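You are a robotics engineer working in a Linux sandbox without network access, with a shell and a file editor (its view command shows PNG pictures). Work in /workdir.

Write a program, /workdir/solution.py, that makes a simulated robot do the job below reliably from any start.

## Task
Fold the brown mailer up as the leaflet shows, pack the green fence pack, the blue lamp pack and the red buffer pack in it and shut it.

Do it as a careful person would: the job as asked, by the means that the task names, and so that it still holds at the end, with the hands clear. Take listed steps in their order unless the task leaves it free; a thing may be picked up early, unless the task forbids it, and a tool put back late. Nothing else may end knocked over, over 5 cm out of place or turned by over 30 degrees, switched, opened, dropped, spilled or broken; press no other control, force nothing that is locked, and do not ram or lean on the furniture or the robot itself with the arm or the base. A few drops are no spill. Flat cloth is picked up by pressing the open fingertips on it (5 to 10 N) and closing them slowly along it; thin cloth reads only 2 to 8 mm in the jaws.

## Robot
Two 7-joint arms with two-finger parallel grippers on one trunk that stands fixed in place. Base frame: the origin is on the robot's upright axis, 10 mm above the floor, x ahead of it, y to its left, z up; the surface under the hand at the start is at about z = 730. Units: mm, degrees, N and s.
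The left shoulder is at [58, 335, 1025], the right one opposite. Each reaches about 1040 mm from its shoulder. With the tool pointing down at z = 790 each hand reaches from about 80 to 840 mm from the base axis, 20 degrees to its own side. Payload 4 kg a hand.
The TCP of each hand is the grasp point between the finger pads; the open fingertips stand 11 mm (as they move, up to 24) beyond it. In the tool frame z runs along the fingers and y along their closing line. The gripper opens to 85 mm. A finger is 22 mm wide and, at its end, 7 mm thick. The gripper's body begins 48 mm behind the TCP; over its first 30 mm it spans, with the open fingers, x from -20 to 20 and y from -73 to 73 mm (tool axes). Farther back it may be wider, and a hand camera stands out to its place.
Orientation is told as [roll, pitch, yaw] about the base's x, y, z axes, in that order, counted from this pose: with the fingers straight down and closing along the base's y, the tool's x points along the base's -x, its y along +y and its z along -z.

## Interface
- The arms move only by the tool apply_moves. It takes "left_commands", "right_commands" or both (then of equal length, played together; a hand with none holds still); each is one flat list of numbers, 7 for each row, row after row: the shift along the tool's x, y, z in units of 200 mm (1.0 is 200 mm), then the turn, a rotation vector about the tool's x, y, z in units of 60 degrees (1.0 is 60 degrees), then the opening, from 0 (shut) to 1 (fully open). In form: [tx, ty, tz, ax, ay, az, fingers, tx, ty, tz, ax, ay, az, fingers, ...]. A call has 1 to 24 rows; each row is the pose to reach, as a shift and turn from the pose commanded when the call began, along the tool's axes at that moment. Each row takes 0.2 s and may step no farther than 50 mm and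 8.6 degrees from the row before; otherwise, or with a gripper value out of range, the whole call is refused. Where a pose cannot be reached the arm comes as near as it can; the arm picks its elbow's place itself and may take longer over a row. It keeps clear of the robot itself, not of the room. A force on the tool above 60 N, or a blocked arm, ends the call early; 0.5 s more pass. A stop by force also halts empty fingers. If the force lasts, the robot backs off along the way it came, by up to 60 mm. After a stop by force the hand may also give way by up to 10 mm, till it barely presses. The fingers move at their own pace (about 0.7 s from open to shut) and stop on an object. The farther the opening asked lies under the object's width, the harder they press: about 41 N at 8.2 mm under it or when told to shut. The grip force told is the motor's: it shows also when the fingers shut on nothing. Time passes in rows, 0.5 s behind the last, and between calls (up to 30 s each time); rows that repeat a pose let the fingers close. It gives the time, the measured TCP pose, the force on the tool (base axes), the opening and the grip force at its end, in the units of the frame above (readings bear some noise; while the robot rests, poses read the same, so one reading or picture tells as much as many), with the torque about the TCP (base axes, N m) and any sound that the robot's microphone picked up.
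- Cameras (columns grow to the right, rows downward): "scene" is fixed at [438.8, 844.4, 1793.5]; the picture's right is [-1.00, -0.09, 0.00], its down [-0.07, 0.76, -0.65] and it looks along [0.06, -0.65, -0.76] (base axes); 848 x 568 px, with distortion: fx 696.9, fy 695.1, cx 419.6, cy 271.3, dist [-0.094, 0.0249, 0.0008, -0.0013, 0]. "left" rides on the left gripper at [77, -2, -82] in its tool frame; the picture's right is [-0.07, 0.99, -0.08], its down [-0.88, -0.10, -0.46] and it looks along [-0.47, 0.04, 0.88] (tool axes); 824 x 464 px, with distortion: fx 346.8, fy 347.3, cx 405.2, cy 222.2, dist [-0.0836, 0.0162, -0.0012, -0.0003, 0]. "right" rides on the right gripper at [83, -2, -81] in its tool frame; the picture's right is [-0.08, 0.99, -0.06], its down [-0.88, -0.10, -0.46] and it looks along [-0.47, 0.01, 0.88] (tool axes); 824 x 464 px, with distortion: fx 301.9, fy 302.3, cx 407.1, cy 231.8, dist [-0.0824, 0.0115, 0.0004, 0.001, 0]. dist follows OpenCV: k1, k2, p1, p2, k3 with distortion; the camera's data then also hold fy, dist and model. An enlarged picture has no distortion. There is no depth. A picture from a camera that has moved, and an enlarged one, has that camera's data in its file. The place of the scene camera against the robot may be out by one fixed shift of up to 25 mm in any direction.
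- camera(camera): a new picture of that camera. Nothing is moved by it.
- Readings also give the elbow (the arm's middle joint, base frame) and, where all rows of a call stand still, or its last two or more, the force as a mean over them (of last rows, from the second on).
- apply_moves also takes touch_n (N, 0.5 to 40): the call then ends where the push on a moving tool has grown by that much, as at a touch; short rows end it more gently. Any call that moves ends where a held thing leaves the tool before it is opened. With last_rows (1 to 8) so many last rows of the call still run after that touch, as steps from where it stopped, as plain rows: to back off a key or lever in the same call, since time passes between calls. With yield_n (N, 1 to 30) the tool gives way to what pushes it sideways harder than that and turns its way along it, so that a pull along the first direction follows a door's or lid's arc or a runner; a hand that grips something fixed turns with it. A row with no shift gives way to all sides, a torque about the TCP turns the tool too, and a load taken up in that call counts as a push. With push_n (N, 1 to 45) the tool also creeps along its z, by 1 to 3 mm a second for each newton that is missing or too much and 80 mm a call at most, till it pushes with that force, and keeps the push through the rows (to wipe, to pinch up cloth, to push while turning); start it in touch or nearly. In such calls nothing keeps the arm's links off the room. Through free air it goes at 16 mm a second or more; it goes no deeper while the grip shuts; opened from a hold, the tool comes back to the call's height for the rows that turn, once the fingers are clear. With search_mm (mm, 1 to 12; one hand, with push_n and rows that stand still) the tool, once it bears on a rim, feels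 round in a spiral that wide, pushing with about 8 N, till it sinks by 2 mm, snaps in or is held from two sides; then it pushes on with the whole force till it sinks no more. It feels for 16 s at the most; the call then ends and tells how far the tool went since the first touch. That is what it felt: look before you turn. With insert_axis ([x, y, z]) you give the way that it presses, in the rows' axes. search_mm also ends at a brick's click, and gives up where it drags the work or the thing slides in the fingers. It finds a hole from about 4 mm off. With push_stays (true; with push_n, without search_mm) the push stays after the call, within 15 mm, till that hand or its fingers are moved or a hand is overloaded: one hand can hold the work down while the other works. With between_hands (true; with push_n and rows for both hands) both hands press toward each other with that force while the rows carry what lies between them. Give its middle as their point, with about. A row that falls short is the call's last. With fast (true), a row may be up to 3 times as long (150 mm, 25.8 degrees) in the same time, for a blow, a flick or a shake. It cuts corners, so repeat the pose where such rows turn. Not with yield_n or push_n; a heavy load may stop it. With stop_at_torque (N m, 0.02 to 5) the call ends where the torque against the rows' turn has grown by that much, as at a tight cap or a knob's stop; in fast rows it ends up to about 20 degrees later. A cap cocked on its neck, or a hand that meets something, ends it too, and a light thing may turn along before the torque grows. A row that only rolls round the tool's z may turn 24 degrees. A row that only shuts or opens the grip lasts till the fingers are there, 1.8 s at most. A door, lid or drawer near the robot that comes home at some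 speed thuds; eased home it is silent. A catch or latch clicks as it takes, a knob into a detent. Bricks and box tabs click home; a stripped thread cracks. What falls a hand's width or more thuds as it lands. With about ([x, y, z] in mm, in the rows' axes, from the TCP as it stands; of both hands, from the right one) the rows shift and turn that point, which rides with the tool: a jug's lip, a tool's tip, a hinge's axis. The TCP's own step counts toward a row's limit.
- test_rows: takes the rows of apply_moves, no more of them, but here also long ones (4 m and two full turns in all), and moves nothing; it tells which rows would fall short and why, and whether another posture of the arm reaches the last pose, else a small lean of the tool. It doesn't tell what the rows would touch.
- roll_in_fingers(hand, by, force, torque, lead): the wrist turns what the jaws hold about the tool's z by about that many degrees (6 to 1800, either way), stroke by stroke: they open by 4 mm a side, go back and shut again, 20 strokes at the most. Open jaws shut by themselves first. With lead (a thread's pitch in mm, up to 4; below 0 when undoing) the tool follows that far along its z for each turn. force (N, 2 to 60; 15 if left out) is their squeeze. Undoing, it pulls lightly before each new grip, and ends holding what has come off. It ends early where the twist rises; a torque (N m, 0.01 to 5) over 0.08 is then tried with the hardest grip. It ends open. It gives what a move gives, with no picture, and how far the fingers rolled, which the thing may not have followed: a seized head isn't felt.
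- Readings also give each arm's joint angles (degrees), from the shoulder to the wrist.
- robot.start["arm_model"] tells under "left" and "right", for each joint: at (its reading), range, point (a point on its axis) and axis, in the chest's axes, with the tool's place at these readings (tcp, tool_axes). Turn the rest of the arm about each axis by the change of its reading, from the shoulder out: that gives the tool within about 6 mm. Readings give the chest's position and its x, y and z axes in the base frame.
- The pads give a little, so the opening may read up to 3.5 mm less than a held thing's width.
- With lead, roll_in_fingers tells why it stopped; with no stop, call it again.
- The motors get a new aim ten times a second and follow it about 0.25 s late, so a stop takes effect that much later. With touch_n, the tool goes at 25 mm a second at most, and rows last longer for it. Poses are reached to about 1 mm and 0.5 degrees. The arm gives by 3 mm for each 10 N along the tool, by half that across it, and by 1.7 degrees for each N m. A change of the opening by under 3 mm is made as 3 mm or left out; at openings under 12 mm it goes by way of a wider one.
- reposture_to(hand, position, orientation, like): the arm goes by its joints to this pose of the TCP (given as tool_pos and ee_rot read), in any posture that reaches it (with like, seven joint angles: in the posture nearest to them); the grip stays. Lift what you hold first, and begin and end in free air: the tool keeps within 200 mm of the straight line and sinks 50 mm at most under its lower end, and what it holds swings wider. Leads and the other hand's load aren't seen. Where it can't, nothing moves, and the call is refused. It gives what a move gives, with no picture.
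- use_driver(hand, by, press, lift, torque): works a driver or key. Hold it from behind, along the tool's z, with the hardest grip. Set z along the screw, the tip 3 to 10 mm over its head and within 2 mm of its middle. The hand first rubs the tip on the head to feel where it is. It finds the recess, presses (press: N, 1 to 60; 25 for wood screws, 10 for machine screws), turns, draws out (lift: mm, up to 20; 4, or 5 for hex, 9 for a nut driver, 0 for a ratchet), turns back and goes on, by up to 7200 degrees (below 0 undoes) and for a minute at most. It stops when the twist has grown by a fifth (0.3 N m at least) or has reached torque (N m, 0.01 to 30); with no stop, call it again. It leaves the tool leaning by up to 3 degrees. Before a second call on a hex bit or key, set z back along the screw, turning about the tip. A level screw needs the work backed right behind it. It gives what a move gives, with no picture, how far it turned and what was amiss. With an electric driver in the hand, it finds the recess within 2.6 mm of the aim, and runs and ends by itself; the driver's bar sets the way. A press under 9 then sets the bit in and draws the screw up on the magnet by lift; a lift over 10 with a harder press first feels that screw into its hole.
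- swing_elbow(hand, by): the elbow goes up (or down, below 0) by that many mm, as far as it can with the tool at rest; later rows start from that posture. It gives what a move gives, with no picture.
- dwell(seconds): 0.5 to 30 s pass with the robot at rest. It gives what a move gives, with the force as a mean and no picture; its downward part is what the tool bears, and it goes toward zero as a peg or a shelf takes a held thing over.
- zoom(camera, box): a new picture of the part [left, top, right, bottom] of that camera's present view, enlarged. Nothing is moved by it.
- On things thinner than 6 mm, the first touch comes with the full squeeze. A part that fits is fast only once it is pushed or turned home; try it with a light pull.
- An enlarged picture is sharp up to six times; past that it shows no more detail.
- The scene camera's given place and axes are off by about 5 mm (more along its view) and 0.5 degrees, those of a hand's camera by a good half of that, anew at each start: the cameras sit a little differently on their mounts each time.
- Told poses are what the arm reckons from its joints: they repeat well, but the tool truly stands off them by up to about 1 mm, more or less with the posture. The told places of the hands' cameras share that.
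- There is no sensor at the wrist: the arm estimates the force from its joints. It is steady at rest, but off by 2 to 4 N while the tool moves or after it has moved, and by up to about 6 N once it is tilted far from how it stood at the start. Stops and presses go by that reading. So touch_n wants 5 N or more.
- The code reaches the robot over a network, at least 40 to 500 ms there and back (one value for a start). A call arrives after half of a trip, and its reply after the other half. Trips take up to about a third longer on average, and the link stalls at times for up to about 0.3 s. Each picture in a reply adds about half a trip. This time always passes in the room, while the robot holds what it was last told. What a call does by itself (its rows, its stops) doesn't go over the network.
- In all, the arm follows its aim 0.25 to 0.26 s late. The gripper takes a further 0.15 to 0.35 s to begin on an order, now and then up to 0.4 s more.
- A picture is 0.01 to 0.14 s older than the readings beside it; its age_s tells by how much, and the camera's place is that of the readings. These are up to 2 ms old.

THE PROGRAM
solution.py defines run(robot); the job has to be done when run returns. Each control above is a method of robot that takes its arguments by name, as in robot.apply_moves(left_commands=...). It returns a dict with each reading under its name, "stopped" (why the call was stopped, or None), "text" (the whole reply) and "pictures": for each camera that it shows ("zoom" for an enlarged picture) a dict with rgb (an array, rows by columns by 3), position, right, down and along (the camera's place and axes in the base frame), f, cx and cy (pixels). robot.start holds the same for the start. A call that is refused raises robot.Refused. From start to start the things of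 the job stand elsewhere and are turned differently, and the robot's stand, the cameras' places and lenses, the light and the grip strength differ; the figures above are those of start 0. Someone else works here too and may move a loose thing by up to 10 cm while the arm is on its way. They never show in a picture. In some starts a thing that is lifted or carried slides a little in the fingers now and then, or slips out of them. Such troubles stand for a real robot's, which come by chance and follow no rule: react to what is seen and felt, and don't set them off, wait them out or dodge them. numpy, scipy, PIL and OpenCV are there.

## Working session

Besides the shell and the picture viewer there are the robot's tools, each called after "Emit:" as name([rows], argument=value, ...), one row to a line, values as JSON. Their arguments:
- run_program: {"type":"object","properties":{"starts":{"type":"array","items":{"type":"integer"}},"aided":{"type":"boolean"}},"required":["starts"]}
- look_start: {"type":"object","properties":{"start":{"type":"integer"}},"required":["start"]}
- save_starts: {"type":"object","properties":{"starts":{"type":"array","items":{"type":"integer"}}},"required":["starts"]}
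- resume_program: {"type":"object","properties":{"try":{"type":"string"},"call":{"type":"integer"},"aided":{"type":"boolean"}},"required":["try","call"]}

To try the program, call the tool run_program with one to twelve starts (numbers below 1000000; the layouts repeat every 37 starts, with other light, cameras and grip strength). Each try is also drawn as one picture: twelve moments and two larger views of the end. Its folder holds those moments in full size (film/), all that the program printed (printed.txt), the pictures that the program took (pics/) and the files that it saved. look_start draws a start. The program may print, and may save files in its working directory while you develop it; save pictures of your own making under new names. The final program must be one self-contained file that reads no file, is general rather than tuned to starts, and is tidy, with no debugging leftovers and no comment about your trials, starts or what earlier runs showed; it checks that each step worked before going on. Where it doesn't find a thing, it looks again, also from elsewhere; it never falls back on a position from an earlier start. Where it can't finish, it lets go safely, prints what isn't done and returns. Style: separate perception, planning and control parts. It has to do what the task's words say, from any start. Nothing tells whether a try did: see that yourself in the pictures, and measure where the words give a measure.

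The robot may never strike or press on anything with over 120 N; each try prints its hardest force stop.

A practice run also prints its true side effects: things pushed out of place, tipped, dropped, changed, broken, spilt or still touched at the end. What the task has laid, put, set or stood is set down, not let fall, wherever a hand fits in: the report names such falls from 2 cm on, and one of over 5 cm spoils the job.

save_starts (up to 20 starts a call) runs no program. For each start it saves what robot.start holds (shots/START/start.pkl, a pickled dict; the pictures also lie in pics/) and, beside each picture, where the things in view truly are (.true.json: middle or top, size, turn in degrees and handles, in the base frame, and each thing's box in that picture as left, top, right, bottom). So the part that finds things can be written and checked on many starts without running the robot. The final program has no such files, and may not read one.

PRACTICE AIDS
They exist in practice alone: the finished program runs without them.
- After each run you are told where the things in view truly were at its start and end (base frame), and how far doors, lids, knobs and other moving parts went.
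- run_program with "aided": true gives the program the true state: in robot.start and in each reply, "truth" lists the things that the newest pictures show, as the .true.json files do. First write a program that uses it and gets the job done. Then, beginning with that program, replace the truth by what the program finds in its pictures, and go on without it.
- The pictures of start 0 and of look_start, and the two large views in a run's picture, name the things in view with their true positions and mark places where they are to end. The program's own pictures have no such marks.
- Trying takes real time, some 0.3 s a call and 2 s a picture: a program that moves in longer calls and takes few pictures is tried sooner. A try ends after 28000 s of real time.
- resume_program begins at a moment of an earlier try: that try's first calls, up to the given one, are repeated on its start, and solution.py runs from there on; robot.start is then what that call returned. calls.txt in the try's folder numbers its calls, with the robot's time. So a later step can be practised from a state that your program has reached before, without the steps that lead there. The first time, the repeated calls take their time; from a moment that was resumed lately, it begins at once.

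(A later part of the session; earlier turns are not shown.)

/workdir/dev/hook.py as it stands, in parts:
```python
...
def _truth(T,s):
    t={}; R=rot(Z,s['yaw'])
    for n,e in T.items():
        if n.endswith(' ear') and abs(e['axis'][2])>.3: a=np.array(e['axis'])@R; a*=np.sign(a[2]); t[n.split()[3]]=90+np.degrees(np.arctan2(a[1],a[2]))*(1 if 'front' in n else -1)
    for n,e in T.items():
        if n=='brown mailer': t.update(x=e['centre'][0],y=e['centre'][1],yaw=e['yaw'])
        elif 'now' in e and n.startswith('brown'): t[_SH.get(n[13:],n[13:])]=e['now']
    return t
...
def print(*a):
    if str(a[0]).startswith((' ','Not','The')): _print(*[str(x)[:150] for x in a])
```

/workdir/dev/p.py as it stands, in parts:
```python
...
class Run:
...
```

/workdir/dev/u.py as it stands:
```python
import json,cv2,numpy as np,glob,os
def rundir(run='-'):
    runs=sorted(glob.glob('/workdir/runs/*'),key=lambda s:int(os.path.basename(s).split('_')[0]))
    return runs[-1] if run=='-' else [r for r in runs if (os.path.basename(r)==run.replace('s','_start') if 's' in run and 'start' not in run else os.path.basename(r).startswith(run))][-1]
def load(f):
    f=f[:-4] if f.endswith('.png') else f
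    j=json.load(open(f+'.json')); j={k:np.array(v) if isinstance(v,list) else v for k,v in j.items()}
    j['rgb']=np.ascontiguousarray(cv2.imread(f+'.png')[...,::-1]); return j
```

Emit:
run_program(starts=[0,3,4,5,6,11], aided=true)

```text
start 0: the program ran to its end; ended at 795 s after 397 calls; force stops 0; side effects: none; picture: runs/063_start0/film.png
truly, at the start (base frame, mm): brown mailer middle [479.0, -8.0, 731.0], turned -121.0 degrees; green fence pack middle [364.0, -362.0, 738.0], turned 77.0 degrees; brown mailer inside top [482.0, -10.0, 733.0], turned -121.0 degrees; blue lamp pack middle [425.0, 328.0, 738.0], turned -78.0 degrees; red buffer pack middle [541.0, 294.0, 738.0], turned 77.0 degrees; brown mailer left front ear middle [459.0, 160.0, 731.0], turned to -0.0 degrees (shut 90.0, open 0.0); brown mailer left inner wall middle [594.0, 188.0, 731.0], turned to 0.0 degrees (shut 90.0, open 0.0); brown mailer left wall top middle [574.0, 153.0, 731.0], turned to 0.0 degrees (shut 90.0, open 0.0); brown mailer left outer wall middle [553.0, 118.0, 731.0], turned to 0.0 degrees (shut 90.0, open 0.0); blue plug middle [580.0, 383.0, 736.0], turned 47.0 degrees; brown mailer right back ear middle [498.0, -176.0, 731.0], turned to 0.0 degrees (shut 90.0, open 0.0); brown mailer right lid wing middle [592.0, -220.0, 731.0], turned to 0.0 degrees (shut 90.0, open 0.0); brown mailer right outer wall middle [404.0, -134.0, 731.0], turned to 0.0 degrees (shut 90.0, open 0.0); brown mailer right wall top middle [384.0, -169.0, 731.0], turned to 0.0 degrees (shut 90.0, open 0.0); brown mailer back wall middle [568.0, -61.0, 731.0], turned to -0.0 degrees (shut 90.0, open 0.0); brown mailer front wall middle [390.0, 45.0, 731.0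], turned to 0.0 degrees (shut 90.0, open 0.0)
truly, at the end (base frame, mm): brown mailer left wall top middle [477.0, 74.0, 806.0], turned to 93.7 degrees (shut 90.0, open 0.0); brown mailer right wall top middle [486.0, -136.0, 806.0], turned to 93.7 degrees (shut 90.0, open 0.0); brown mailer left outer wall middle [477.0, 77.0, 769.0], turned to 89.7 degrees (shut 90.0, open 0.0); brown mailer left lid wing middle [479.0, 64.0, 776.0], turned to 92.8 degrees (shut 90.0, open 0.0); brown mailer right outer wall middle [486.0, -139.0, 769.0], turned to 89.7 degrees (shut 90.0, open 0.0); brown mailer right lid wing middle [487.0, -126.0, 776.0], turned to 93.3 degrees (shut 90.0, open 0.0); brown mailer left inner wall middle [477.0, 70.0, 769.0], turned to 85.8 degrees (shut 90.0, open 0.0); brown mailer right inner wall middle [486.0, -132.0, 769.0], turned to 85.8 degrees (shut 90.0, open 0.0); brown mailer lid middle [482.0, -31.0, 804.0], turned to 91.0 degrees (shut 90.0, open 0.0); brown mailer back wall middle [547.0, -28.0, 769.0], turned to 91.0 degrees (shut 90.0, open 0.0); blue plug middle [580.0, 383.0, 736.0], turned 47.0 degrees; brown mailer tuck flap middle [418.0, -34.0, 768.0], turned to 88.7 degrees (shut 90.0, open 0.0); brown mailer front wall middle [415.0, -34.0, 769.0], turned to 89.3 degrees (shut 90.0, open 0.0); red plug middle [680.0, 387.0, 736.0], turned 112.0 degrees; yellow plug middle [653.0, 428.0, 736.0], turned 96.0 degrees; green t-shirt middle [545.0, -564.0, 762.0], its own corners (two of the hem, then the upper outer ends) [[624.0, -571.0, 731.0], [552.0, -569.0, 731.0], [511.0, -460.0, 731.0], [588.0, -648.0, 731.0]], the middle of its top edge [466.0, -530.0, 735.0], 20% lying open
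truly, parts that move: brown mailer left front ear turns from 90 (shut) to 0 (open) degrees: -0 at the start, -15 to 149.6 on the way, 89.6 at the end; brown mailer left inner wall turns from 90 (shut) to 0 (open) degrees: 0 at the start, -0.1 to 99.3 on the way, 85.8 at the end; brown mailer left wall top turns from 90 (shut) to 0 (open) degrees: 0 at the start, 0 to 99.4 on the way, 93.7 at the end; brown mailer left outer wall turns from 90 (shut) to 0 (open) degrees: 0 at the start, 0 to 90.3 on the way, 89.7 at the end; brown mailer right back ear turns from 90 (shut) to 0 (open) degrees: 0 at the start, -7.9 to 152.7 on the way, 89.6 at the end; brown mailer right lid wing turns from 90 (shut) to 0 (open) degrees: 0 at the start, 0 to 156.5 on the way, 93.3 at the end; brown mailer right outer wall turns from 90 (shut) to 0 (open) degrees: 0 at the start, 0 to 90.3 on the way, 89.7 at the end; brown mailer right wall top turns from 90 (shut) to 0 (open) degrees: 0 at the start, 0 to 99.7 on the way, 93.7 at the end
x=479 y=-8 yaw=-121 L=217 W=132 H=76 [-0.2 -0.4  0.8  0.5  0.6  0.3]
 1a@44 F=84 ; 2a@69 B=45 lid=0 lw~2 rw=1 ; 3a@82 B=79 lid=1 ; 4a@89 ; 4a@103 B=76 x=483 y=-24 yaw=-90 ; 5a@120 F=79 B=72 lfe=89 lbe=90 ; 6a@136 rfe=89 rbe=90 ; 7a@155 F=83 lo=41 ; 8a@174 ro=40 ; 10a@188 B=80 ; 10a@221 F=90 B=88 lo=90 lt=94 li=86 click; 11a@248 F~88 B=89 ro=90 rt=94 ri=85 click; 12a@272 ; 13a@294 ; 14a@315 ; 15a@339 lid~-3 tuck=61 ; 16a@356 lw=93 ; 17a@374 rw=93 ; 18a@397 lid=91(+8) tuck=89 ;The mailer is folded, packed and shut.

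start 3: the program ran to its end; ended at 922 s after 444 calls; force stops 0; side effects: none; picture: runs/063_start3/film.png
truly, at the start (base frame, mm): brown mailer middle [484.0, 88.0, 746.0], turned -114.0 degrees; green fence pack middle [464.0, 444.0, 753.0], turned -73.0 degrees; brown mailer inside top [487.0, 87.0, 747.0], turned -114.0 degrees; blue lamp pack middle [439.0, -224.0, 752.0], turned -99.0 degrees; red buffer pack middle [326.0, 451.0, 753.0], turned -67.0 degrees; brown mailer left inner wall middle [575.0, 293.0, 746.0], turned to 0.0 degrees (shut 90.0, open 0.0); brown mailer left front ear middle [450.0, 247.0, 746.0], turned to -0.0 degrees (shut 90.0, open 0.0); brown mailer left wall top middle [559.0, 257.0, 746.0], turned to 0.0 degrees (shut 90.0, open 0.0); brown mailer left outer wall middle [543.0, 220.0, 746.0], turned to -0.0 degrees (shut 90.0, open 0.0); blue plug middle [520.0, 599.0, 751.0], turned 77.0 degrees; brown mailer right front ear middle [343.0, 8.0, 746.0], turned to -0.0 degrees (shut 90.0, open 0.0); brown mailer right outer wall middle [425.0, -44.0, 746.0], turned to -0.0 degrees (shut 90.0, open 0.0); brown mailer right wall top middle [408.0, -80.0, 746.0], turned to 0.0 degrees (shut 90.0, open 0.0); brown mailer right inner wall middle [392.0, -116.0, 746.0], turned to 0.0 degrees (shut 90.0, open 0.0); red plug middle [618.0, 596.0, 751.0], turned -165.0 degrees; yellow plug middle [526.0, 642.0, 751.0], turned 101.0 degrees
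truly, at the end (base frame, mm): brown mailer middle [591.0, 75.0, 746.0], turned -98.0 degrees; green fence pack middle [566.0, 106.0, 756.0], turned -97.0 degrees; brown mailer inside top [595.0, 74.0, 747.0], turned -98.0 degrees; blue lamp pack middle [492.0, -64.0, 752.0], turned 68.0 degrees; red buffer pack middle [571.0, 110.0, 773.0], turned -88.0 degrees; brown mailer left lid wing middle [655.0, 191.0, 877.0], turned to 0.2 degrees (shut 90.0, open 0.0); brown mailer right lid wing middle [599.0, -28.0, 870.0], turned to 80.2 degrees (shut 90.0, open 0.0); brown mailer left wall top middle [605.0, 178.0, 819.0], turned to 89.2 degrees (shut 90.0, open 0.0); brown mailer right wall top middle [577.0, -29.0, 819.0], turned to 90.7 degrees (shut 90.0, open 0.0); brown mailer tuck flap middle [595.0, 74.0, 948.0], turned to 51.3 degrees (shut 90.0, open 0.0); brown mailer left outer wall middle [605.0, 182.0, 783.0], turned to 89.6 degrees (shut 90.0, open 0.0); brown mailer left front ear middle [572.0, 183.0, 781.0], turned to 89.5 degrees (shut 90.0, open 0.0); brown mailer left inner wall middle [604.0, 174.0, 783.0], turned to 90.3 degrees (shut 90.0, open 0.0); brown mailer right outer wall middle [577.0, -32.0, 783.0], turned to 89.6 degrees (shut 90.0, open 0.0); brown mailer right inner wall middle [578.0, -25.0, 783.0], turned to 88.8 degrees (shut 90.0, open 0.0); brown mailer lid middle [638.0, 68.0, 877.0], turned to 13.9 degrees (shut 90.0, open 0.0)
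truly, parts that move: brown mailer left inner wall turns from 90 (shut) to 0 (open) degrees: 0 at the start, -0.1 to 99.6 on the way, 90.3 at the end; brown mailer left front ear turns from 90 (shut) to 0 (open) degrees: -0 at the start, -14.4 to 148.6 on the way, 89.5 at the end; brown mailer left wall top turns from 90 (shut) to 0 (open) degrees: 0 at the start, 0 to 99.1 on the way, 89.2 at the end; brown mailer left outer wall turns from 90 (shut) to 0 (open) degrees: -0 at the start, -0 to 90.3 on the way, 89.6 at the end; brown mailer right front ear turns from 90 (shut) to 0 (open) degrees: -0 at the start, -14.4 to 149.8 on the way, 89.5 at the end; brown mailer right outer wall turns from 90 (shut) to 0 (open) degrees: -0 at the start, -0 to 90.3 on the way, 89.6 at the end; brown mailer right wall top turns from 90 (shut) to 0 (open) degrees: 0 at the start, 0 to 95.7 on the way, 90.7 at the end; brown mailer right inner wall turns from 90 (shut) to 0 (open) degrees: 0 at the start, 0 to 101.7 on the way, 88.8 at the end
x=484 y=87 yaw=-114 L=215 W=121 H=74 [-0.4 -0.6 -0.5 -0.2  0.   0.1]
 1a@44 F=84 ; 2a@70 B=45 lid=1 lw~2 rw=8 ; 3a@83 B=81 lid=1 ; 4a@90 ; 4a@104 B=78 x=446 y=114 yaw=-90 ; 5a@121 F=78 B=73 lfe=88 lbe=90 ; 6a@138 rfe=89 rbe=90 ; 7a@157 F=83 lo=41 ; 8a@177 ro=40 ; 9a@184 ; 9a@197 x=484 y=33 yaw=-90 ; 10a@212 B=81 ; 10a@246 F=91 B=89 lo=90 lt=95 li=86 click; 11a@274 F~92 B=87(-4) ro=90 rt=80(+12) ri=100 rw=81(-70) x=488(-8) ; 11b@297 F=89 B=89 ro=90 rt=94 ri=85 rw=81(-72) click; 12a@318 rw=81(-75) ; 13a@340 lw=1(+10) rw=81(-72) ; 14a@362 rw=81(-76) ;  interrupted: the right hand does not hold what it should
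 15a@373 lid~13 tuck~0 ; 15b@395 lid~16 tuck~59 ;   ! 400 left hand OOR: row 4 (row 4: joint 4, 6 at its end (1 is at the shoulder); short by 27.0 mm and 4.0 degrees)
  interrupted: the left hand fell short
   ! 401 left hand OOR: row 5 (row 5: joint 4, 6 at its end (1 is at the shoulder); short by 8.0 mm and 0.0 degrees)
 16a@405 lw~-1 ;   ! 412 left hand OOR: row 4 (row 4: joint 4, 6 at its end (1 is at the shoulder); short by 10.0 mm and 1.0 degrees)
  interrupted: the left hand fell short
   ! 413 left hand OOR: row 6 (row 6: joint 4, 5, 6 at its end (1 is at the shoulder); short by 9.0 mm and 2.0 degrees)
 16b@418 lw=0 rw=80(-79) ;   ! 425 left hand OOR: row 5 (row 5: joint 4 at its end (1 is at the shoulder); short by 37.0 mm and 6.0 degrees)
  interrupted: the left hand fell short
   ! 426 left hand OOR: row 5 (row 5: joint 4 at its end (1 is at the shoulder); short by 11.0 mm and 0.0 degrees)
 16c@431 lw=0 rw=80(-80) ;   ! 438 left hand OOR: row 4 (row 4: joint 4 at its end (1 is at the shoulder); short by 23.0 mm and 3.0 degrees)
  interrupted: the left hand fell short
   ! 439 left hand OOR: row 5 (row 5: joint 4 at its end (1 is at the shoulder); short by 9.0 mm and 0.0 degrees)
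 16d@444 lw=0 rw=80(-81) ;Not done: fold the left wing, fold the right wing, shut the lid

start 4: the program ran to its end; ended at 1163 s after 479 calls; force stops 0; side effects: none; picture: runs/063_start4/film.png
truly, at the start (base frame, mm): brown mailer middle [386.0, -65.0, 746.0], turned -79.0 degrees; green fence pack middle [320.0, 275.0, 753.0], turned -82.0 degrees; brown mailer inside top [391.0, -64.0, 748.0], turned -79.0 degrees; blue lamp pack middle [390.0, 289.0, 752.0], turned -79.0 degrees; red buffer pack middle [333.0, -420.0, 752.0], turned -64.0 degrees; brown mailer left lid wing middle [561.0, 91.0, 746.0], turned to 0.0 degrees (shut 90.0, open 0.0); brown mailer left back ear middle [459.0, 83.0, 746.0], turned to 0.0 degrees (shut 90.0, open 0.0); brown mailer right back ear middle [511.0, -174.0, 746.0], turned to 0.0 degrees (shut 90.0, open 0.0); red plug middle [619.0, 314.0, 751.0], turned 3.0 degrees; brown mailer left inner wall middle [344.0, 143.0, 746.0], turned to 0.0 degrees (shut 90.0, open 0.0); brown mailer right outer wall middle [414.0, -201.0, 746.0], turned to 0.0 degrees (shut 90.0, open 0.0); brown mailer left wall top middle [352.0, 107.0, 746.0], turned to 0.0 degrees (shut 90.0, open 0.0); brown mailer right wall top middle [421.0, -238.0, 746.0], turned to 0.0 degrees (shut 90.0, open 0.0); brown mailer right lid wing middle [608.0, -142.0, 746.0], turned to 0.0 degrees (shut 90.0, open 0.0); brown mailer left outer wall middle [359.0, 71.0, 746.0], turned to 0.0 degrees (shut 90.0, open 0.0); brown mailer right inner wall middle [428.0, -274.0, 746.0], turned to 0.0 degrees (shut 90.0, open 0.0)
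truly, at the end (base frame, mm): brown mailer left wall top middle [490.0, 54.0, 815.0], turned to 75.8 degrees (shut 90.0, open 0.0); brown mailer right wall top middle [486.0, -149.0, 814.0], turned to 93.0 degrees (shut 90.0, open 0.0); brown mailer left outer wall middle [490.0, 57.0, 781.0], turned to 89.8 degrees (shut 90.0, open 0.0); brown mailer left lid wing middle [491.0, 43.0, 787.0], turned to 94.6 degrees (shut 90.0, open 0.0); brown mailer left inner wall middle [490.0, 50.0, 782.0], turned to 103.4 degrees (shut 90.0, open 0.0); brown mailer right outer wall middle [486.0, -152.0, 781.0], turned to 89.6 degrees (shut 90.0, open 0.0); brown mailer right lid wing middle [487.0, -139.0, 787.0], turned to 94.8 degrees (shut 90.0, open 0.0); brown mailer right inner wall middle [486.0, -145.0, 780.0], turned to 86.3 degrees (shut 90.0, open 0.0); brown mailer lid middle [488.0, -48.0, 812.0], turned to 90.9 degrees (shut 90.0, open 0.0); red plug middle [619.0, 314.0, 751.0], turned 3.0 degrees; blue plug middle [441.0, 362.0, 751.0], turned 63.0 degrees; brown mailer back wall middle [555.0, -49.0, 780.0], turned to 91.1 degrees (shut 90.0, open 0.0); green plug middle [579.0, 373.0, 751.0], turned 105.0 degrees; brown mailer tuck flap middle [423.0, -46.0, 779.0], turned to 88.8 degrees (shut 90.0, open 0.0); brown mailer front wall middle [420.0, -46.0, 780.0], turned to 89.2 degrees (shut 90.0, open 0.0); yellow plug middle [538.0, 404.0, 751.0], turned 73.0 degrees
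truly, parts that move: brown mailer left lid wing turns from 90 (shut) to 0 (open) degrees: 0 at the start, 0 to 158.6 on the way, 94.6 at the end; brown mailer left back ear turns from 90 (shut) to 0 (open) degrees: 0 at the start, -9.3 to 150.5 on the way, 89.6 at the end; brown mailer right back ear turns from 90 (shut) to 0 (open) degrees: 0 at the start, -9.3 to 149.7 on the way, 89.6 at the end; brown mailer left inner wall turns from 90 (shut) to 0 (open) degrees: 0 at the start, 0 to 122.2 on the way, 103.4 at the end; brown mailer right outer wall turns from 90 (shut) to 0 (open) degrees: 0 at the start, 0 to 90.4 on the way, 89.6 at the end; brown mailer left wall top turns from 90 (shut) to 0 (open) degrees: 0 at the start, 0 to 79.7 on the way, 75.8 at the end; brown mailer right wall top turns from 90 (shut) to 0 (open) degrees: 0 at the start, -0.1 to 99.3 on the way, 93 at the end; brown mailer right lid wing turns from 90 (shut) to 0 (open) degrees: 0 at the start, 0 to 158.8 on the way, 94.8 at the end
   ! 15 right hand OOR: row 4 (row 4: joint 1, 6 at its end (1 is at the shoulder); short by 8.0 mm and 2.0 degrees)
x=387 y=-66 yaw=-79 L=209 W=136 H=68 [ 1.4 -1.  -0.   0.4 -0.3 -0.1]
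 1a@43 F=85 ; 2a@68 B=47 lid~1 lw=7 rw=1 ; 3a@82 B=81 lid=1 ; 4a@89 ; 4a@103 F=83 B=77 x=490 y=-27 yaw=-90 ; 5a@120 F=79 B=73 lfe=83 lbe=89 ; 6a@137 rfe=85 rbe=89 ; 7a@156 F=83 lo=41 ; 8a@175 ro=41 ; 10a@189 B=81 ; 10a@224 F~83 B=78 lo=50 lt=26 li=60 rbe=72(+18) ; 10b@252 F=84 B=80 lo=51 lt=39 li=71 rbe=72(+18) ; 10c@281 F=89 B=84 lo=90 lt=71(+23) li=108(-18) rbe=73(+17) ; 10d@305 F=90 B=85 lo=90 lt=79(+19) li~89 rbe=76(+14) click; 11a@333 F=90 B=89 lt=77(+13) li=102(-12) ro=90 rt=95 ri=85 click; 12a@355 lt=77(+13) li=102(-12) ; 13a@375 lt=77(+13) li=102(-12) ; 14a@397 lt=77(+13) li=102(-12) ; 15a@421 lid~-2 tuck=60 lt=77(+13) li=102(-12) ; 16a@438 lt=77(+13) li=102(-12) lw=95 ; 17a@456 lt=76(+14) li=103(-13) rw=95 ; 18a@479 lid=91(+29) tuck=89 lt=76(+14) li=103(-13) ;The mailer is folded, packed and shut.

start 5: the program ran to its end; ended at 876 s after 426 calls; force stops 0; side effects: none; picture: runs/063_start5/film.png
truly, at the start (base frame, mm): brown mailer middle [404.0, -86.0, 732.0], turned -95.0 degrees; green fence pack middle [350.0, -455.0, 740.0], turned -73.0 degrees; brown mailer inside top [408.0, -86.0, 734.0], turned -95.0 degrees; blue lamp pack middle [286.0, 231.0, 739.0], turned -61.0 degrees; red buffer pack middle [393.0, 263.0, 739.0], turned -80.0 degrees; brown mailer right back ear middle [496.0, -229.0, 732.0], turned to 0.0 degrees (shut 90.0, open 0.0); brown mailer left inner wall middle [426.0, 147.0, 732.0], turned to 0.0 degrees (shut 90.0, open 0.0); brown mailer right outer wall middle [390.0, -233.0, 732.0], turned to 0.0 degrees (shut 90.0, open 0.0); brown mailer right lid wing middle [603.0, -232.0, 732.0], turned to 0.0 degrees (shut 90.0, open 0.0); brown mailer left wall top middle [422.0, 104.0,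 732.0], turned to 0.0 degrees (shut 90.0, open 0.0); blue plug middle [447.0, 350.0, 737.0], turned 66.0 degrees; brown mailer right wall top middle [386.0, -276.0, 732.0], turned to 0.0 degrees (shut 90.0, open 0.0); brown mailer back wall middle [510.0, -96.0, 732.0], turned to -0.0 degrees (shut 90.0, open 0.0); red plug middle [539.0, 376.0, 737.0], turned -175.0 degrees; brown mailer right inner wall middle [382.0, -319.0, 732.0], turned to 0.0 degrees (shut 90.0, open 0.0); brown mailer left outer wall middle [418.0, 61.0, 732.0], turned to 0.0 degrees (shut 90.0, open 0.0)
truly, at the end (base frame, mm): brown mailer right wall top middle [491.0, -124.0, 813.0], turned to 93.6 degrees (shut 90.0, open 0.0); brown mailer left wall top middle [479.0, 84.0, 813.0], turned to 93.0 degrees (shut 90.0, open 0.0); brown mailer right outer wall middle [491.0, -127.0, 773.0], turned to 89.7 degrees (shut 90.0, open 0.0); brown mailer left outer wall middle [479.0, 87.0, 773.0], turned to 89.7 degrees (shut 90.0, open 0.0); brown mailer left lid wing middle [481.0, 74.0, 780.0], turned to 93.2 degrees (shut 90.0, open 0.0); brown mailer right lid wing middle [491.0, -114.0, 780.0], turned to 93.8 degrees (shut 90.0, open 0.0); brown mailer left inner wall middle [479.0, 80.0, 773.0], turned to 86.4 degrees (shut 90.0, open 0.0); brown mailer right inner wall middle [490.0, -120.0, 773.0], turned to 85.9 degrees (shut 90.0, open 0.0); brown mailer lid middle [485.0, -20.0, 810.0], turned to 91.1 degrees (shut 90.0, open 0.0); blue plug middle [447.0, 350.0, 737.0], turned 66.0 degrees; red plug middle [539.0, 376.0, 737.0], turned -175.0 degrees; brown mailer back wall middle [550.0, -16.0, 773.0], turned to 90.9 degrees (shut 90.0, open 0.0); brown mailer tuck flap middle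 [421.0, -24.0, 771.0], turned to 88.6 degrees (shut 90.0, open 0.0); brown mailer front wall middle [418.0, -24.0, 772.0], turned to 89.4 degrees (shut 90.0, open 0.0); yellow plug middle [498.0, 419.0, 737.0], turned 163.0 degrees; green plug middle [581.0, 407.0, 737.0], turned 70.0 degrees
truly, parts that move: brown mailer right back ear turns from 90 (shut) to 0 (open) degrees: 0 at the start, -8.8 to 152.7 on the way, 89.6 at the end; brown mailer left inner wall turns from 90 (shut) to 0 (open) degrees: 0 at the start, 0 to 99.5 on the way, 86.4 at the end; brown mailer right outer wall turns from 90 (shut) to 0 (open) degrees: 0 at the start, 0 to 90.3 on the way, 89.7 at the end; brown mailer right lid wing turns from 90 (shut) to 0 (open) degrees: 0 at the start, 0 to 157.3 on the way, 93.8 at the end; brown mailer left wall top turns from 90 (shut) to 0 (open) degrees: 0 at the start, 0 to 99.6 on the way, 93 at the end; brown mailer right wall top turns from 90 (shut) to 0 (open) degrees: 0 at the start, 0 to 99.6 on the way, 93.6 at the end; brown mailer back wall turns from 90 (shut) to 0 (open) degrees: -0 at the start, -0 to 140.2 on the way, 90.9 at the end; brown mailer right inner wall turns from 90 (shut) to 0 (open) degrees: 0 at the start, 0 to 99.9 on the way, 85.9 at the end
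x=404 y=-86 yaw=-95 L=214 W=132 H=81 [ 0.1  0.5  1.  -0.5 -0.4  0.3]
 1a@43 F=84 ; 2a@69 B=44 lid~1 lw=1 rw=7 ; 3a@83 B=79 lid=1 ; 4a@90 ; 4a@103 B=76 x=486 y=-84 yaw=-90 ; 5a@120 F=78 B=71 lfe=89 lbe=89 ; 6a@137 rfe=89 rbe=91 ; 7a@155 F=83 lo=40 ; 8a@175 ro=40 ; 9a@182 ; 9a@195 x=489 y=-22 yaw=-90 ; 10a@209 B=80 ; 10a@241 F=90 B=88 lo=90 lt=95 li=85 click; 11a@269 F~89 B=89 ro=90 rt=95 ri=85 click; 12a@300 ; 13a@323 ; 14a@344 ; 15a@368 lid~-2 tuck=60 ; 16a@385 lw=93 ; 17a@403 rw=94 ; 18a@426 lid=91(+20) tuck=89 ;The mailer is folded, packed and shut.

start 6: the program ran to its end; ended at 950 s after 398 calls; force stops 0; side effects: none; picture: runs/063_start6/film.png
truly, at the start (base frame, mm): brown mailer middle [467.0, 24.0, 748.0], turned -61.0 degrees; green fence pack middle [367.0, 396.0, 754.0], turned -68.0 degrees; brown mailer inside top [471.0, 26.0, 749.0], turned -61.0 degrees; blue lamp pack middle [469.0, -359.0, 754.0], turned -52.0 degrees; red buffer pack middle [451.0, 396.0, 754.0], turned -74.0 degrees; blue plug middle [525.0, 442.0, 753.0], turned -26.0 degrees; yellow plug middle [582.0, 491.0, 753.0], turned 131.0 degrees; red plug middle [626.0, 497.0, 753.0], turned 85.0 degrees; green plug middle [658.0, 498.0, 753.0], turned -119.0 degrees; brown mailer left lid wing middle [590.0, 241.0, 748.0], turned to 0.0 degrees (shut 90.0, open 0.0); brown mailer right front ear middle [443.0, -150.0, 748.0], turned to -0.0 degrees (shut 90.0, open 0.0); brown mailer left back ear middle [492.0, 198.0, 748.0], turned to 0.0 degrees (shut 90.0, open 0.0); brown mailer right outer wall middle [541.0, -110.0, 748.0], turned to 0.0 degrees (shut 90.0, open 0.0); brown mailer right wall top middle [561.0, -147.0, 748.0], turned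 to 0.0 degrees (shut 90.0, open 0.0); brown mailer front wall middle [374.0, -27.0, 748.0], turned to 0.0 degrees (shut 90.0, open 0.0); brown mailer right inner wall middle [580.0, -183.0, 748.0], turned to 0.0 degrees (shut 90.0, open 0.0)
truly, at the end (base frame, mm): brown mailer right wall top middle [488.0, -89.0, 825.0], turned to 93.7 degrees (shut 90.0, open 0.0); brown mailer left wall top middle [472.0, 132.0, 825.0], turned to 93.7 degrees (shut 90.0, open 0.0); brown mailer right outer wall middle [489.0, -92.0, 787.0], turned to 89.7 degrees (shut 90.0, open 0.0); brown mailer right lid wing middle [489.0, -79.0, 793.0], turned to 93.4 degrees (shut 90.0, open 0.0); brown mailer left outer wall middle [472.0, 136.0, 787.0], turned to 89.7 degrees (shut 90.0, open 0.0); brown mailer left lid wing middle [474.0, 123.0, 793.0], turned to 93.2 degrees (shut 90.0, open 0.0); brown mailer right inner wall middle [488.0, -85.0, 787.0], turned to 85.7 degrees (shut 90.0, open 0.0); brown mailer left inner wall middle [472.0, 129.0, 787.0], turned to 85.8 degrees (shut 90.0, open 0.0); brown mailer lid middle [481.0, 22.0, 823.0], turned to 91.0 degrees (shut 90.0, open 0.0); brown mailer back wall middle [547.0, 27.0, 787.0], turned to 91.0 degrees (shut 90.0, open 0.0); blue plug middle [525.0, 442.0, 753.0], turned -26.0 degrees; brown mailer tuck flap middle [415.0, 17.0, 785.0], turned to 88.7 degrees (shut 90.0, open 0.0); brown mailer front wall middle [412.0, 17.0, 786.0], turned to 89.3 degrees (shut 90.0, open 0.0); yellow plug middle [582.0, 491.0, 753.0], turned 131.0 degrees; red plug middle [626.0, 497.0, 753.0], turned 85.0 degrees; green plug middle [658.0, 498.0, 753.0], turned -119.0 degrees
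truly, parts that move: brown mailer left lid wing turns from 90 (shut) to 0 (open) degrees: 0 at the start, 0 to 156.8 on the way, 93.2 at the end; brown mailer right front ear turns from 90 (shut) to 0 (open) degrees: -0 at the start, -17 to 152.3 on the way, 89.6 at the end; brown mailer left back ear turns from 90 (shut) to 0 (open) degrees: 0 at the start, -10.1 to 151.1 on the way, 89.6 at the end; brown mailer right outer wall turns from 90 (shut) to 0 (open) degrees: 0 at the start, 0 to 90.3 on the way, 89.7 at the end; brown mailer right wall top turns from 90 (shut) to 0 (open) degrees: 0 at the start, 0 to 99.4 on the way, 93.7 at the end; brown mailer front wall turns from 90 (shut) to 0 (open) degrees: 0 at the start, 0 to 142.8 on the way, 89.3 at the end; brown mailer right inner wall turns from 90 (shut) to 0 (open) degrees: 0 at the start, -0.1 to 99.3 on the way, 85.7 at the end; brown mailer left outer wall turns from 90 (shut) to 0 (open) degrees: 0 at the start, 0 to 90.3 on the way, 89.7 at the end
x=467 y=24 yaw=-61 L=227 W=136 H=77 [ 0.3  0.2 -0.2 -0.4 -0.6 -0.1]
 1a@43 F=85 ; 2a@68 B=45 lid=0 lw=7 rw~2 ; 3a@81 B=80 lid=0 ; 4a@88 ; 4a@102 B=77 x=490 y=21 yaw=-90 ; 5a@119 F=78 B=72 lfe=89 lbe=90 ; 6a@135 rfe=91 rbe=91 ; 7a@154 F=83 lo=41 ; 8a@173 ro=41 ; 10a@187 B=81 ; 10a@221 F=90 B=88 lo=90 lt=94 li=85 click; 11a@249 F~88 B=89 ro=90 rt=95 ri=85 click; 12a@272 ; 13a@294 ; 14a@316 ; 15a@340 lid~-2 tuck=60 ; 16a@358 lw=93 ; 17a@375 rw=94 ; 18a@398 lid=91(+8) tuck=89 ;The mailer is folded, packed and shut.

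start 11: the program ran to its end; ended at 377 s after 170 calls; force stops 0; side effects: none; picture: runs/063_start11/film.png
truly, at the start (base frame, mm): brown mailer middle [568.0, 118.0, 740.0], turned -67.0 degrees; green fence pack middle [554.0, -185.0, 748.0], turned 104.0 degrees; brown mailer inside top [572.0, 119.0, 742.0], turned -67.0 degrees; blue lamp pack middle [413.0, 470.0, 747.0], turned -83.0 degrees; red buffer pack middle [550.0, 428.0, 747.0], turned 128.0 degrees; brown mailer left inner wall middle [483.0, 319.0, 740.0], turned to 0.0 degrees (shut 90.0, open 0.0); brown mailer left wall top middle [498.0, 285.0, 740.0], turned to 0.0 degrees (shut 90.0, open 0.0); brown mailer front wall middle [481.0, 81.0, 740.0], turned to 0.0 degrees (shut 90.0, open 0.0); brown mailer left outer wall middle [513.0, 249.0, 740.0], turned to -0.0 degrees (shut 90.0, open 0.0); brown mailer right front ear middle [533.0, -40.0, 740.0], turned to -0.0 degrees (shut 90.0, open 0.0); brown mailer left back ear middle [604.0, 276.0, 740.0], turned to 0.0 degrees (shut 90.0, open 0.0); brown mailer left front ear middle [430.0, 203.0, 740.0], turned to -0.0 degrees (shut 90.0, open 0.0); brown mailer left lid wing middle [695.0, 305.0, 740.0], turned to 0.0 degrees (shut 90.0, open 0.0); blue plug middle [625.0, 548.0, 745.0], turned 79.0 degrees; brown mailer right outer wall middle [624.0, -14.0, 740.0], turned to -0.0 degrees (shut 90.0, open 0.0); brown mailer right wall top middle [639.0, -49.0, 740.0], turned to 0.0 degrees (shut 90.0, open 0.0)
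truly, at the end (base frame, mm): brown mailer middle [640.0, 93.0, 740.0], turned -48.0 degrees; green fence pack middle [610.0, -181.0, 748.0], turned 112.0 degrees; brown mailer inside top [643.0, 96.0, 742.0], turned -48.0 degrees; blue lamp pack middle [413.0, 470.0, 747.0], turned -83.0 degrees; red buffer pack middle [550.0, 428.0, 747.0], turned 128.0 degrees; brown mailer left lid wing middle [625.0, 242.0, 866.0], turned to 8.4 degrees (shut 90.0, open 0.0); brown mailer tuck flap middle [724.0, 167.0, 953.0], turned to -0.9 degrees (shut 90.0, open 0.0); brown mailer lid middle [708.0, 153.0, 865.0], turned to 0.5 degrees (shut 90.0, open 0.0); brown mailer right front ear middle [680.0, -48.0, 774.0], turned to 1.4 degrees (shut 90.0, open 0.0); brown mailer left back ear middle [602.0, 200.0, 779.0], turned to 88.8 degrees (shut 90.0, open 0.0); brown mailer right lid wing middle [789.0, 61.0, 866.0], turned to 1.1 degrees (shut 90.0, open 0.0); brown mailer back wall middle [692.0, 139.0, 774.0], turned to 76.1 degrees (shut 90.0, open 0.0); brown mailer right wall top middle [760.0, -43.0, 740.0], turned to 0.1 degrees (shut 90.0, open 0.0); brown mailer front wall middle [592.0, 50.0, 775.0], turned to 83.8 degrees (shut 90.0, open 0.0); brown mailer right outer wall middle [735.0, -14.0, 740.0], turned to -0.0 degrees (shut 90.0, open 0.0); brown mailer right inner wall middle [785.0, -71.0, 740.0], turned to -0.0 degrees (shut 90.0, open 0.0)
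truly, parts that move: brown mailer left inner wall turns from 90 (shut) to 0 (open) degrees: 0 at the start, 0 to 0.1 on the way, -0 at the end; brown mailer left wall top turns from 90 (shut) to 0 (open) degrees: 0 at the start, -0.1 to 0.1 on the way, 0 at the end; brown mailer front wall turns from 90 (shut) to 0 (open) degrees: 0 at the start, 0 to 141.6 on the way, 83.8 at the end; brown mailer left outer wall turns from 90 (shut) to 0 (open) degrees: -0 at the start, -0 to 0.2 on the way, -0 at the end; brown mailer right front ear turns from 90 (shut) to 0 (open) degrees: -0 at the start, -13.6 to 1.4 on the way, 1.4 at the end; brown mailer left back ear turns from 90 (shut) to 0 (open) degrees: 0 at the start, -6.7 to 149.5 on the way, 88.8 at the end; brown mailer left front ear turns from 90 (shut) to 0 (open) degrees: -0 at the start, -13.6 to 150.4 on the way, 89.5 at the end; brown mailer left lid wing turns from 90 (shut) to 0 (open) degrees: 0 at the start, 0 to 19.4 on the way, 8.4 at the end
x=568 y=117 yaw=-67 L=215 W=122 H=70 [ 0.  -0.7  0.6 -0.  -0.6  0.7]
 1a@44 F=84 ; 2a@70 B=44 lid=0 lw=8 rw~2 ; 3a@84 B=80 lid=1 ; 4a@91 ; 4a@104 B=77 x=567 y=36 yaw=-74 ; 5a@121 F=78 B=73 lfe=90 lbe=89 ; 6a@141 F=84 rfe=1 rbe~0 ;   ! 145 right hand OOR: row 6 (row 6: joint 4 at its end (1 is at the shoulder); short by 40.0 mm and 6.0 degrees)
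  interrupted: the right hand fell short
   ! 147 right hand OOR: row 5 (row 5: joint 4 at its end (1 is at the shoulder); short by 11.0 mm and 0.0 degrees)
 6b@151 rfe=1 rbe~0 ;   ! 154 right hand OOR: row 4 (row 4: joint 4 at its end (1 is at the shoulder); short by 10.0 mm and 2.0 degrees)
  interrupted: the right hand fell short
   ! 156 right hand OOR: row 5 (row 5: joint 4 at its end (1 is at the shoulder); short by 8.0 mm and 0.0 degrees)
 6c@160 rfe=1 rbe~0 ;   ! 164 right hand OOR: row 4 (row 4: joint 4 at its end (1 is at the shoulder); short by 15.0 mm and 3.0 degrees)
  interrupted: the right hand fell short
   ! 166 right hand OOR: row 5 (row 5: joint 4 at its end (1 is at the shoulder); short by 7.0 mm and 0.0 degrees)
 6d@170 rfe=1 rbe~0 ;Not done: fold the right ears in, lift the left wall, lift the right wall, square the mailer up, lock the left wall, lock the right wall, put the gree
```

```bash
cd /workdir; dev/t 063s3 11 | sed -n 5,12p; dev/t 063s3 13 | cut -c1-90; dev/t 063s4 10 | tail -26 | head -21; dev/t 063s11 6
```

```text
252  L[-104,-25,41]g9.6/40f[0,-1,12]
254  L[-107,-25,41]g9.6/40f[-6,-2,10] R[117,-10,135]g0.0f[4,-1,0] y=28 ri=5 rw=80 rt=5 ro=84
256  L[-107,-25,40]g9.6/39f[-3,-1,5] R[89,-9,60]g57.6f[-6,-6,27] B=85 rt=96 ri=18 ro=90 rw=101
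258  L[-104,-21,39]g11.2/40f[0,10,3] R[100,-17,30]g20.0/37f[7,-16,32] F=88 x=500 yaw=-86 lt=92 li=89 ri=85 rt=83 rw=89
260  L[-104,-21,39]g11.2/40f[2,9,4] R[100,-17,30]g19.6/35f[7,-16,32] lt=90 li=91 ri=88 rt=81
261  L[-106,-21,39]g11.6/40f[3,7,2] R[101,-1,21]g12.0/8f[0,-6,60] x=502 y=31 ri=102 rt=79 rw=87
263  L[-106,-21,39]g11.6/40f[1,6,1] R[101,0,21]g12.0/7f[2,-13,24]
264  L[-107,-23,39]g10.4/40f[0,1,4] R[101,-7,23]g22.4f[-1,-4,4] x=497 ri=100
13 put the blue pack in 0
319 
324  R[228,-31,120]g85.0f[0,0,0]
326  R[228,-32,35]g58.4f[-1,1,0]
327  R[229,-32,4]g58.4f[0,0,-1]
328  R[229,-32,6]g44.0/20f[-1,-1,-1]
329  R[229,-32,31]g44.0/21f[0,0,-2]
330  R[0,0,106]g44.0/20f[0,0,0] x=540 y=124 yaw=-91 rw=100 lid=16 B=90
331  R[-1,0,87]g44.0/21f[-1,0,1] y=126 rw=98 lid=19
332  R[-1,0,91]g53.2f[-1,-1,2] x=542 rw=81
333  R[0,0,109]g53.2f[0,0,-2]
334  R[206,0,226]g20.0f[0,-1,0] lid=16
335  R[98,-14,186]g85.0f[0,0,0]
337 
183  R[101,28,25]g23.9f[1,-1,-2] B=81
184  R[101,22,95]g23.9f[1,0,-3]
185  R[229,-44,235]g23.9f[-1,0,-2]
186 
191  R[101,-6,84]g24.4f[1,0,-1]
192  R[101,1,15]g18.4f[1,-1,0] ro=38
193  R[101,1,16]g3.2f[1,-1,0] rfe=89
194  R[100,1,11]g3.2f[1,-2,7] F=87 B=85
195  R[100,1,10]g3.2f[1,-3,7] B=86
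196  R[100,1,9]g3.2f[1,-3,7] F=89
197  R[100,2,7]g2.8f[1,-3,7] F=90 B=89 ro=37
198  R[102,2,7]g2.8f[0,0,0]
200  L[-113,-10,124]g0.0f[2,0,0] R[101,2,8]g3.2f[2,0,0] B=75 x=491 y=-44 yaw=-92 rfe=105 li=4 lt=4 lo=81 lfe=89
202  L[-89,-10,43]g61.2/4f[5,0,7] R[100,2,8]g3.2f[1,1,0] y=-25 li=87 lt=35 ro=34 lo=88 rfe=88 rbe=74
206  L[-100,-16,19]g58.0/6f[2,-2,7] R[101,2,9]g3.2f[2,1,-1] F=89 B=77 x=487 y=-17 yaw=-90 li=99 ro=19 rfe=79 lt=33 rbe=70
208  L[-101,-16,19]g57.3/4f[1,-3,8] R[101,2,9]g3.2f[1,2,-1] lt=37
209  L[-100,11,22]g62.3/7f[1,1,46] R[101,2,9]g3.2f[2,3,-1] B=78 x=490 yaw=-92 lo=90 ro=21 lt=39 lbe=92
211  L[-99,11,23]g63.7/6f[0,-4,18] R[101,1,9]g3.2f[3,2,-1] li=94 lt=45
212  L[-99,10,24]g59.6/5f[0,0,2] R[101,2,9]g3.2f[3,2,-1] li=102 lt=42
215  L[-100,-21,76]g22.3f[2,1,1] R[101,1,10]g2.8f[2,0,-1] x=482 y=-25 yaw=-88 ro=29 lt=34 rfe=87 li=79 lo=88 lbe=89
216  L[-229,-39,215]g0.0f[0,0,2] R[101,1,10]g2.8f[2,0,-1] li=61 lw=4
6 fold the right ears in 0
122  L[-178,0,23]g84.8f[2,-2,-1]
123  L[-178,0,11]g85.0/3f[1,-1,24]
124  L[-178,0,11]g85.0/3f[2,-1,24] R[179,-86,27]g0.0f[1,-3,19]
125  L[-180,-1,10]g85.0/7f[1,-1,23] R[180,-23,27]g0.0f[0,-3,16] F=84 x=599 y=57 yaw=-64 rfe=1
127  L[-178,-1,9]g85.0/7f[3,0,24] R[181,85,27]g0.0f[1,-5,4] x=632 y=83 yaw=-51
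128  L[-178,-1,9]g85.0/8f[3,1,23] R[181,87,27]g0.0f[2,-13,17]
129  L[-178,-1,9]g85.0/7f[2,0,24] R[180,30,27]g0.0f[0,-3,16] B=72 x=639 y=92 yaw=-48
130  L[-178,-1,9]g85.0/7f[2,0,24] R[179,3,26]g77.6/2f[-1,-1,17]
131  L[-178,-2,9]g85.0/7f[2,-1,24] R[65,2,19]g67.2/1f[3,-2,7]
133  L[-178,-2,9]g85.0/8f[2,-1,24] R[177,2,19]g66.8f[-1,0,8]
135  L[-178,0,13]g84.8f[2,-1,-1] R[177,2,19]g66.8f[-1,0,8]
136  L[-178,1,15]g84.8f[2,-1,-2] R[177,2,19]g66.8f[-1,0,8]
137  L[-179,0,37]g84.8f[2,-2,-2] R[177,2,19]g66.8f[-1,0,8]
138  x=641 y=95 yaw=-50
```

```bash
cd /workdir && dev/t 063s4 10 1 | sed -n 3,14p; dev/t 063s4 10 2 | sed -n 3,16p;  dev/t 063s4 10 3 | sed -n 3,14p; cat > tmp/q1.py <<'EOF'
exec(open('/workdir/dev/p.py').read())
for s in (0,3,4,5,6,11):
    R=Run(f'063s{s}')
    for o in R.obs:
        if o[0] in ('2a','3a','8a','10a'):
            t=_truth(o[4],o[5]); print(s,o[0],' '.join(f"{t.get(k,np.nan):.0f}/{o[5][k]:.0f}" for k in ('left wing','right wing')),end=' | ')
    print()
EOF
python3 tmp/q1.py
```

```text
226  R[101,1,14]g17.7f[0,1,0]
227  R[101,2,14]g3.2f[1,1,-1] rfe=89
228  R[100,2,9]g2.8f[0,1,4] F=89
229  R[100,2,8]g2.8f[1,2,4]
230  R[100,2,8]g2.8f[0,1,0] F=90
232  L[-83,-11,63]g55.9f[-1,-2,0] R[100,2,8]g3.2f[1,0,-1] x=480 y=-32 lt=30 li=68 rfe=91 lo=86 lfe=89
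234  L[-84,-10,52]g58.9/8f[8,-1,19] R[101,2,8]g3.2f[1,0,-1] li=106 lt=11 lo=90 lbe=98
236  L[-101,-16,12]g9.2/26f[0,1,-2] R[101,2,9]g3.2f[1,-1,3] B=83 li=122 rbe=72 lt=58 lbe=90
238  L[-100,-16,13]g11.5/5f[-1,0,0] R[101,2,8]g3.2f[0,0,1] lt=55
239  L[-99,15,16]g11.5/6f[1,3,39] R[101,1,7]g3.2f[-1,0,-1] x=488 yaw=-93 li=118 lt=61
241  L[-99,15,15]g11.5/6f[0,-1,7] R[101,2,7]g3.2f[0,1,-1] li=109 lt=71
242  L[-99,15,16]g22.1f[-1,0,2] R[101,2,7]g3.2f[0,0,-1] lt=65
255  R[101,1,14]g17.7f[1,0,0]
256  R[101,1,14]g3.2f[1,0,0] rfe=89
257  R[100,2,10]g2.8f[2,0,4] F=88 lfe=86
258  R[100,2,8]g2.8f[2,0,4] F=90
259  R[101,1,8]g2.8f[1,1,0] x=473
261  L[-83,-9,64]g56.8/1f[-1,-1,-1] R[101,1,8]g3.2f[2,0,0] B=78 y=-36 lt=38 li=70 rfe=92 lo=84 lfe=89
263  L[-83,-9,52]g59.1/7f[6,-1,18] R[101,1,8]g3.2f[2,0,0] li=107 lt=11 lo=90 lbe=99
265  L[-101,-16,11]g9.2/29f[0,1,1] R[100,1,8]g3.2f[0,-1,2] B=82 li=120 lt=59 lbe=90
267  L[-101,-16,12]g9.2/21f[0,-1,2] R[101,1,8]g2.8f[2,-1,0] y=-34 rfe=90
268  L[-100,15,15]g12.4/10f[1,1,37] R[101,2,9]g3.2f[1,2,1] B=84 x=484 yaw=-90 li=112 lt=68 rbe=73
270  L[-100,14,14]g11.5/7f[0,-2,6] R[101,2,9]g3.2f[1,2,2] li=102 lt=78
271  L[-101,14,15]g22.1f[0,-1,4] R[101,2,9]g3.2f[2,1,2] lt=75
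272  L[-100,-20,76]g22.1f[0,0,2] R[101,1,9]g3.2f[1,0,2] x=482 lt=72 li=107
273  L[-231,-17,215]g0.0f[1,-2,-1] R[101,1,8]g3.2f[2,-1,2]
284  R[101,2,9]g17.9f[1,0,1] ro=22
285  R[101,1,9]g2.8f[1,0,0] rfe=90 ro=26
286  R[101,2,9]g2.8f[1,0,1]
287  R[101,2,9]g2.8f[1,0,2]
288  L[-93,-10,39]g56.4f[0,0,2] R[101,1,8]g2.8f[1,-1,1]
289  L[-101,-16,11]g9.2/29f[1,-1,3] R[101,2,8]g3.2f[1,-1,-1] y=-40 li=116 ro=28 lt=64
291  L[-101,-16,12]g9.9/2f[0,0,0] R[101,2,8]g2.8f[2,-1,-1]
292  L[-98,14,15]g12.0/6f[0,1,38] R[100,2,8]g3.2f[0,2,-1] x=493 y=-43 yaw=-95 li=112 rfe=93 lt=68
294  L[-98,14,14]g12.0/7f[-1,-2,6] R[101,2,8]g3.2f[0,2,0] li=101 lt=80 rbe=76 [click, click]
295  L[-99,14,15]g22.1f[0,0,3] R[101,1,8]g3.2f[1,0,-1] B=85
296  L[-101,-21,76]g22.1f[-1,-1,0] R[101,1,8]g3.2f[1,0,-1] x=491
297  L[-229,-40,215]g0.0f[1,-1,0] R[101,1,8]g3.2f[1,-1,0]
0 2a nan/2 1/2 | 0 3a 1/1 1/2 | 0 8a 1/1 1/1 | 0 10a 1/1 1/1 | 0 10a 1/1 1/1 | 
3 2a nan/2 8/8 | 3 3a 1/2 8/8 | 3 8a 1/2 8/8 | 3 10a 1/1 8/7 | 3 10a 1/1 8/7 | 
4 2a 7/7 1/2 | 4 3a 7/7 1/3 | 4 8a 7/6 1/0 | 4 10a 7/6 1/1 | 4 10a 4/4 1/1 | 
5 2a 1/2 7/7 | 5 3a 1/2 6/7 | 5 8a 1/1 6/6 | 5 10a 1/1 6/6 | 5 10a 1/1 6/6 | 
6 2a 7/7 nan/2 | 6 3a 6/7 1/0 | 6 8a 6/6 1/1 | 6 10a 6/6 1/1 | 6 10a 6/6 1/1 | 
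11 2a 8/8 nan/2 | 11 3a 8/10 1/2 | 
```

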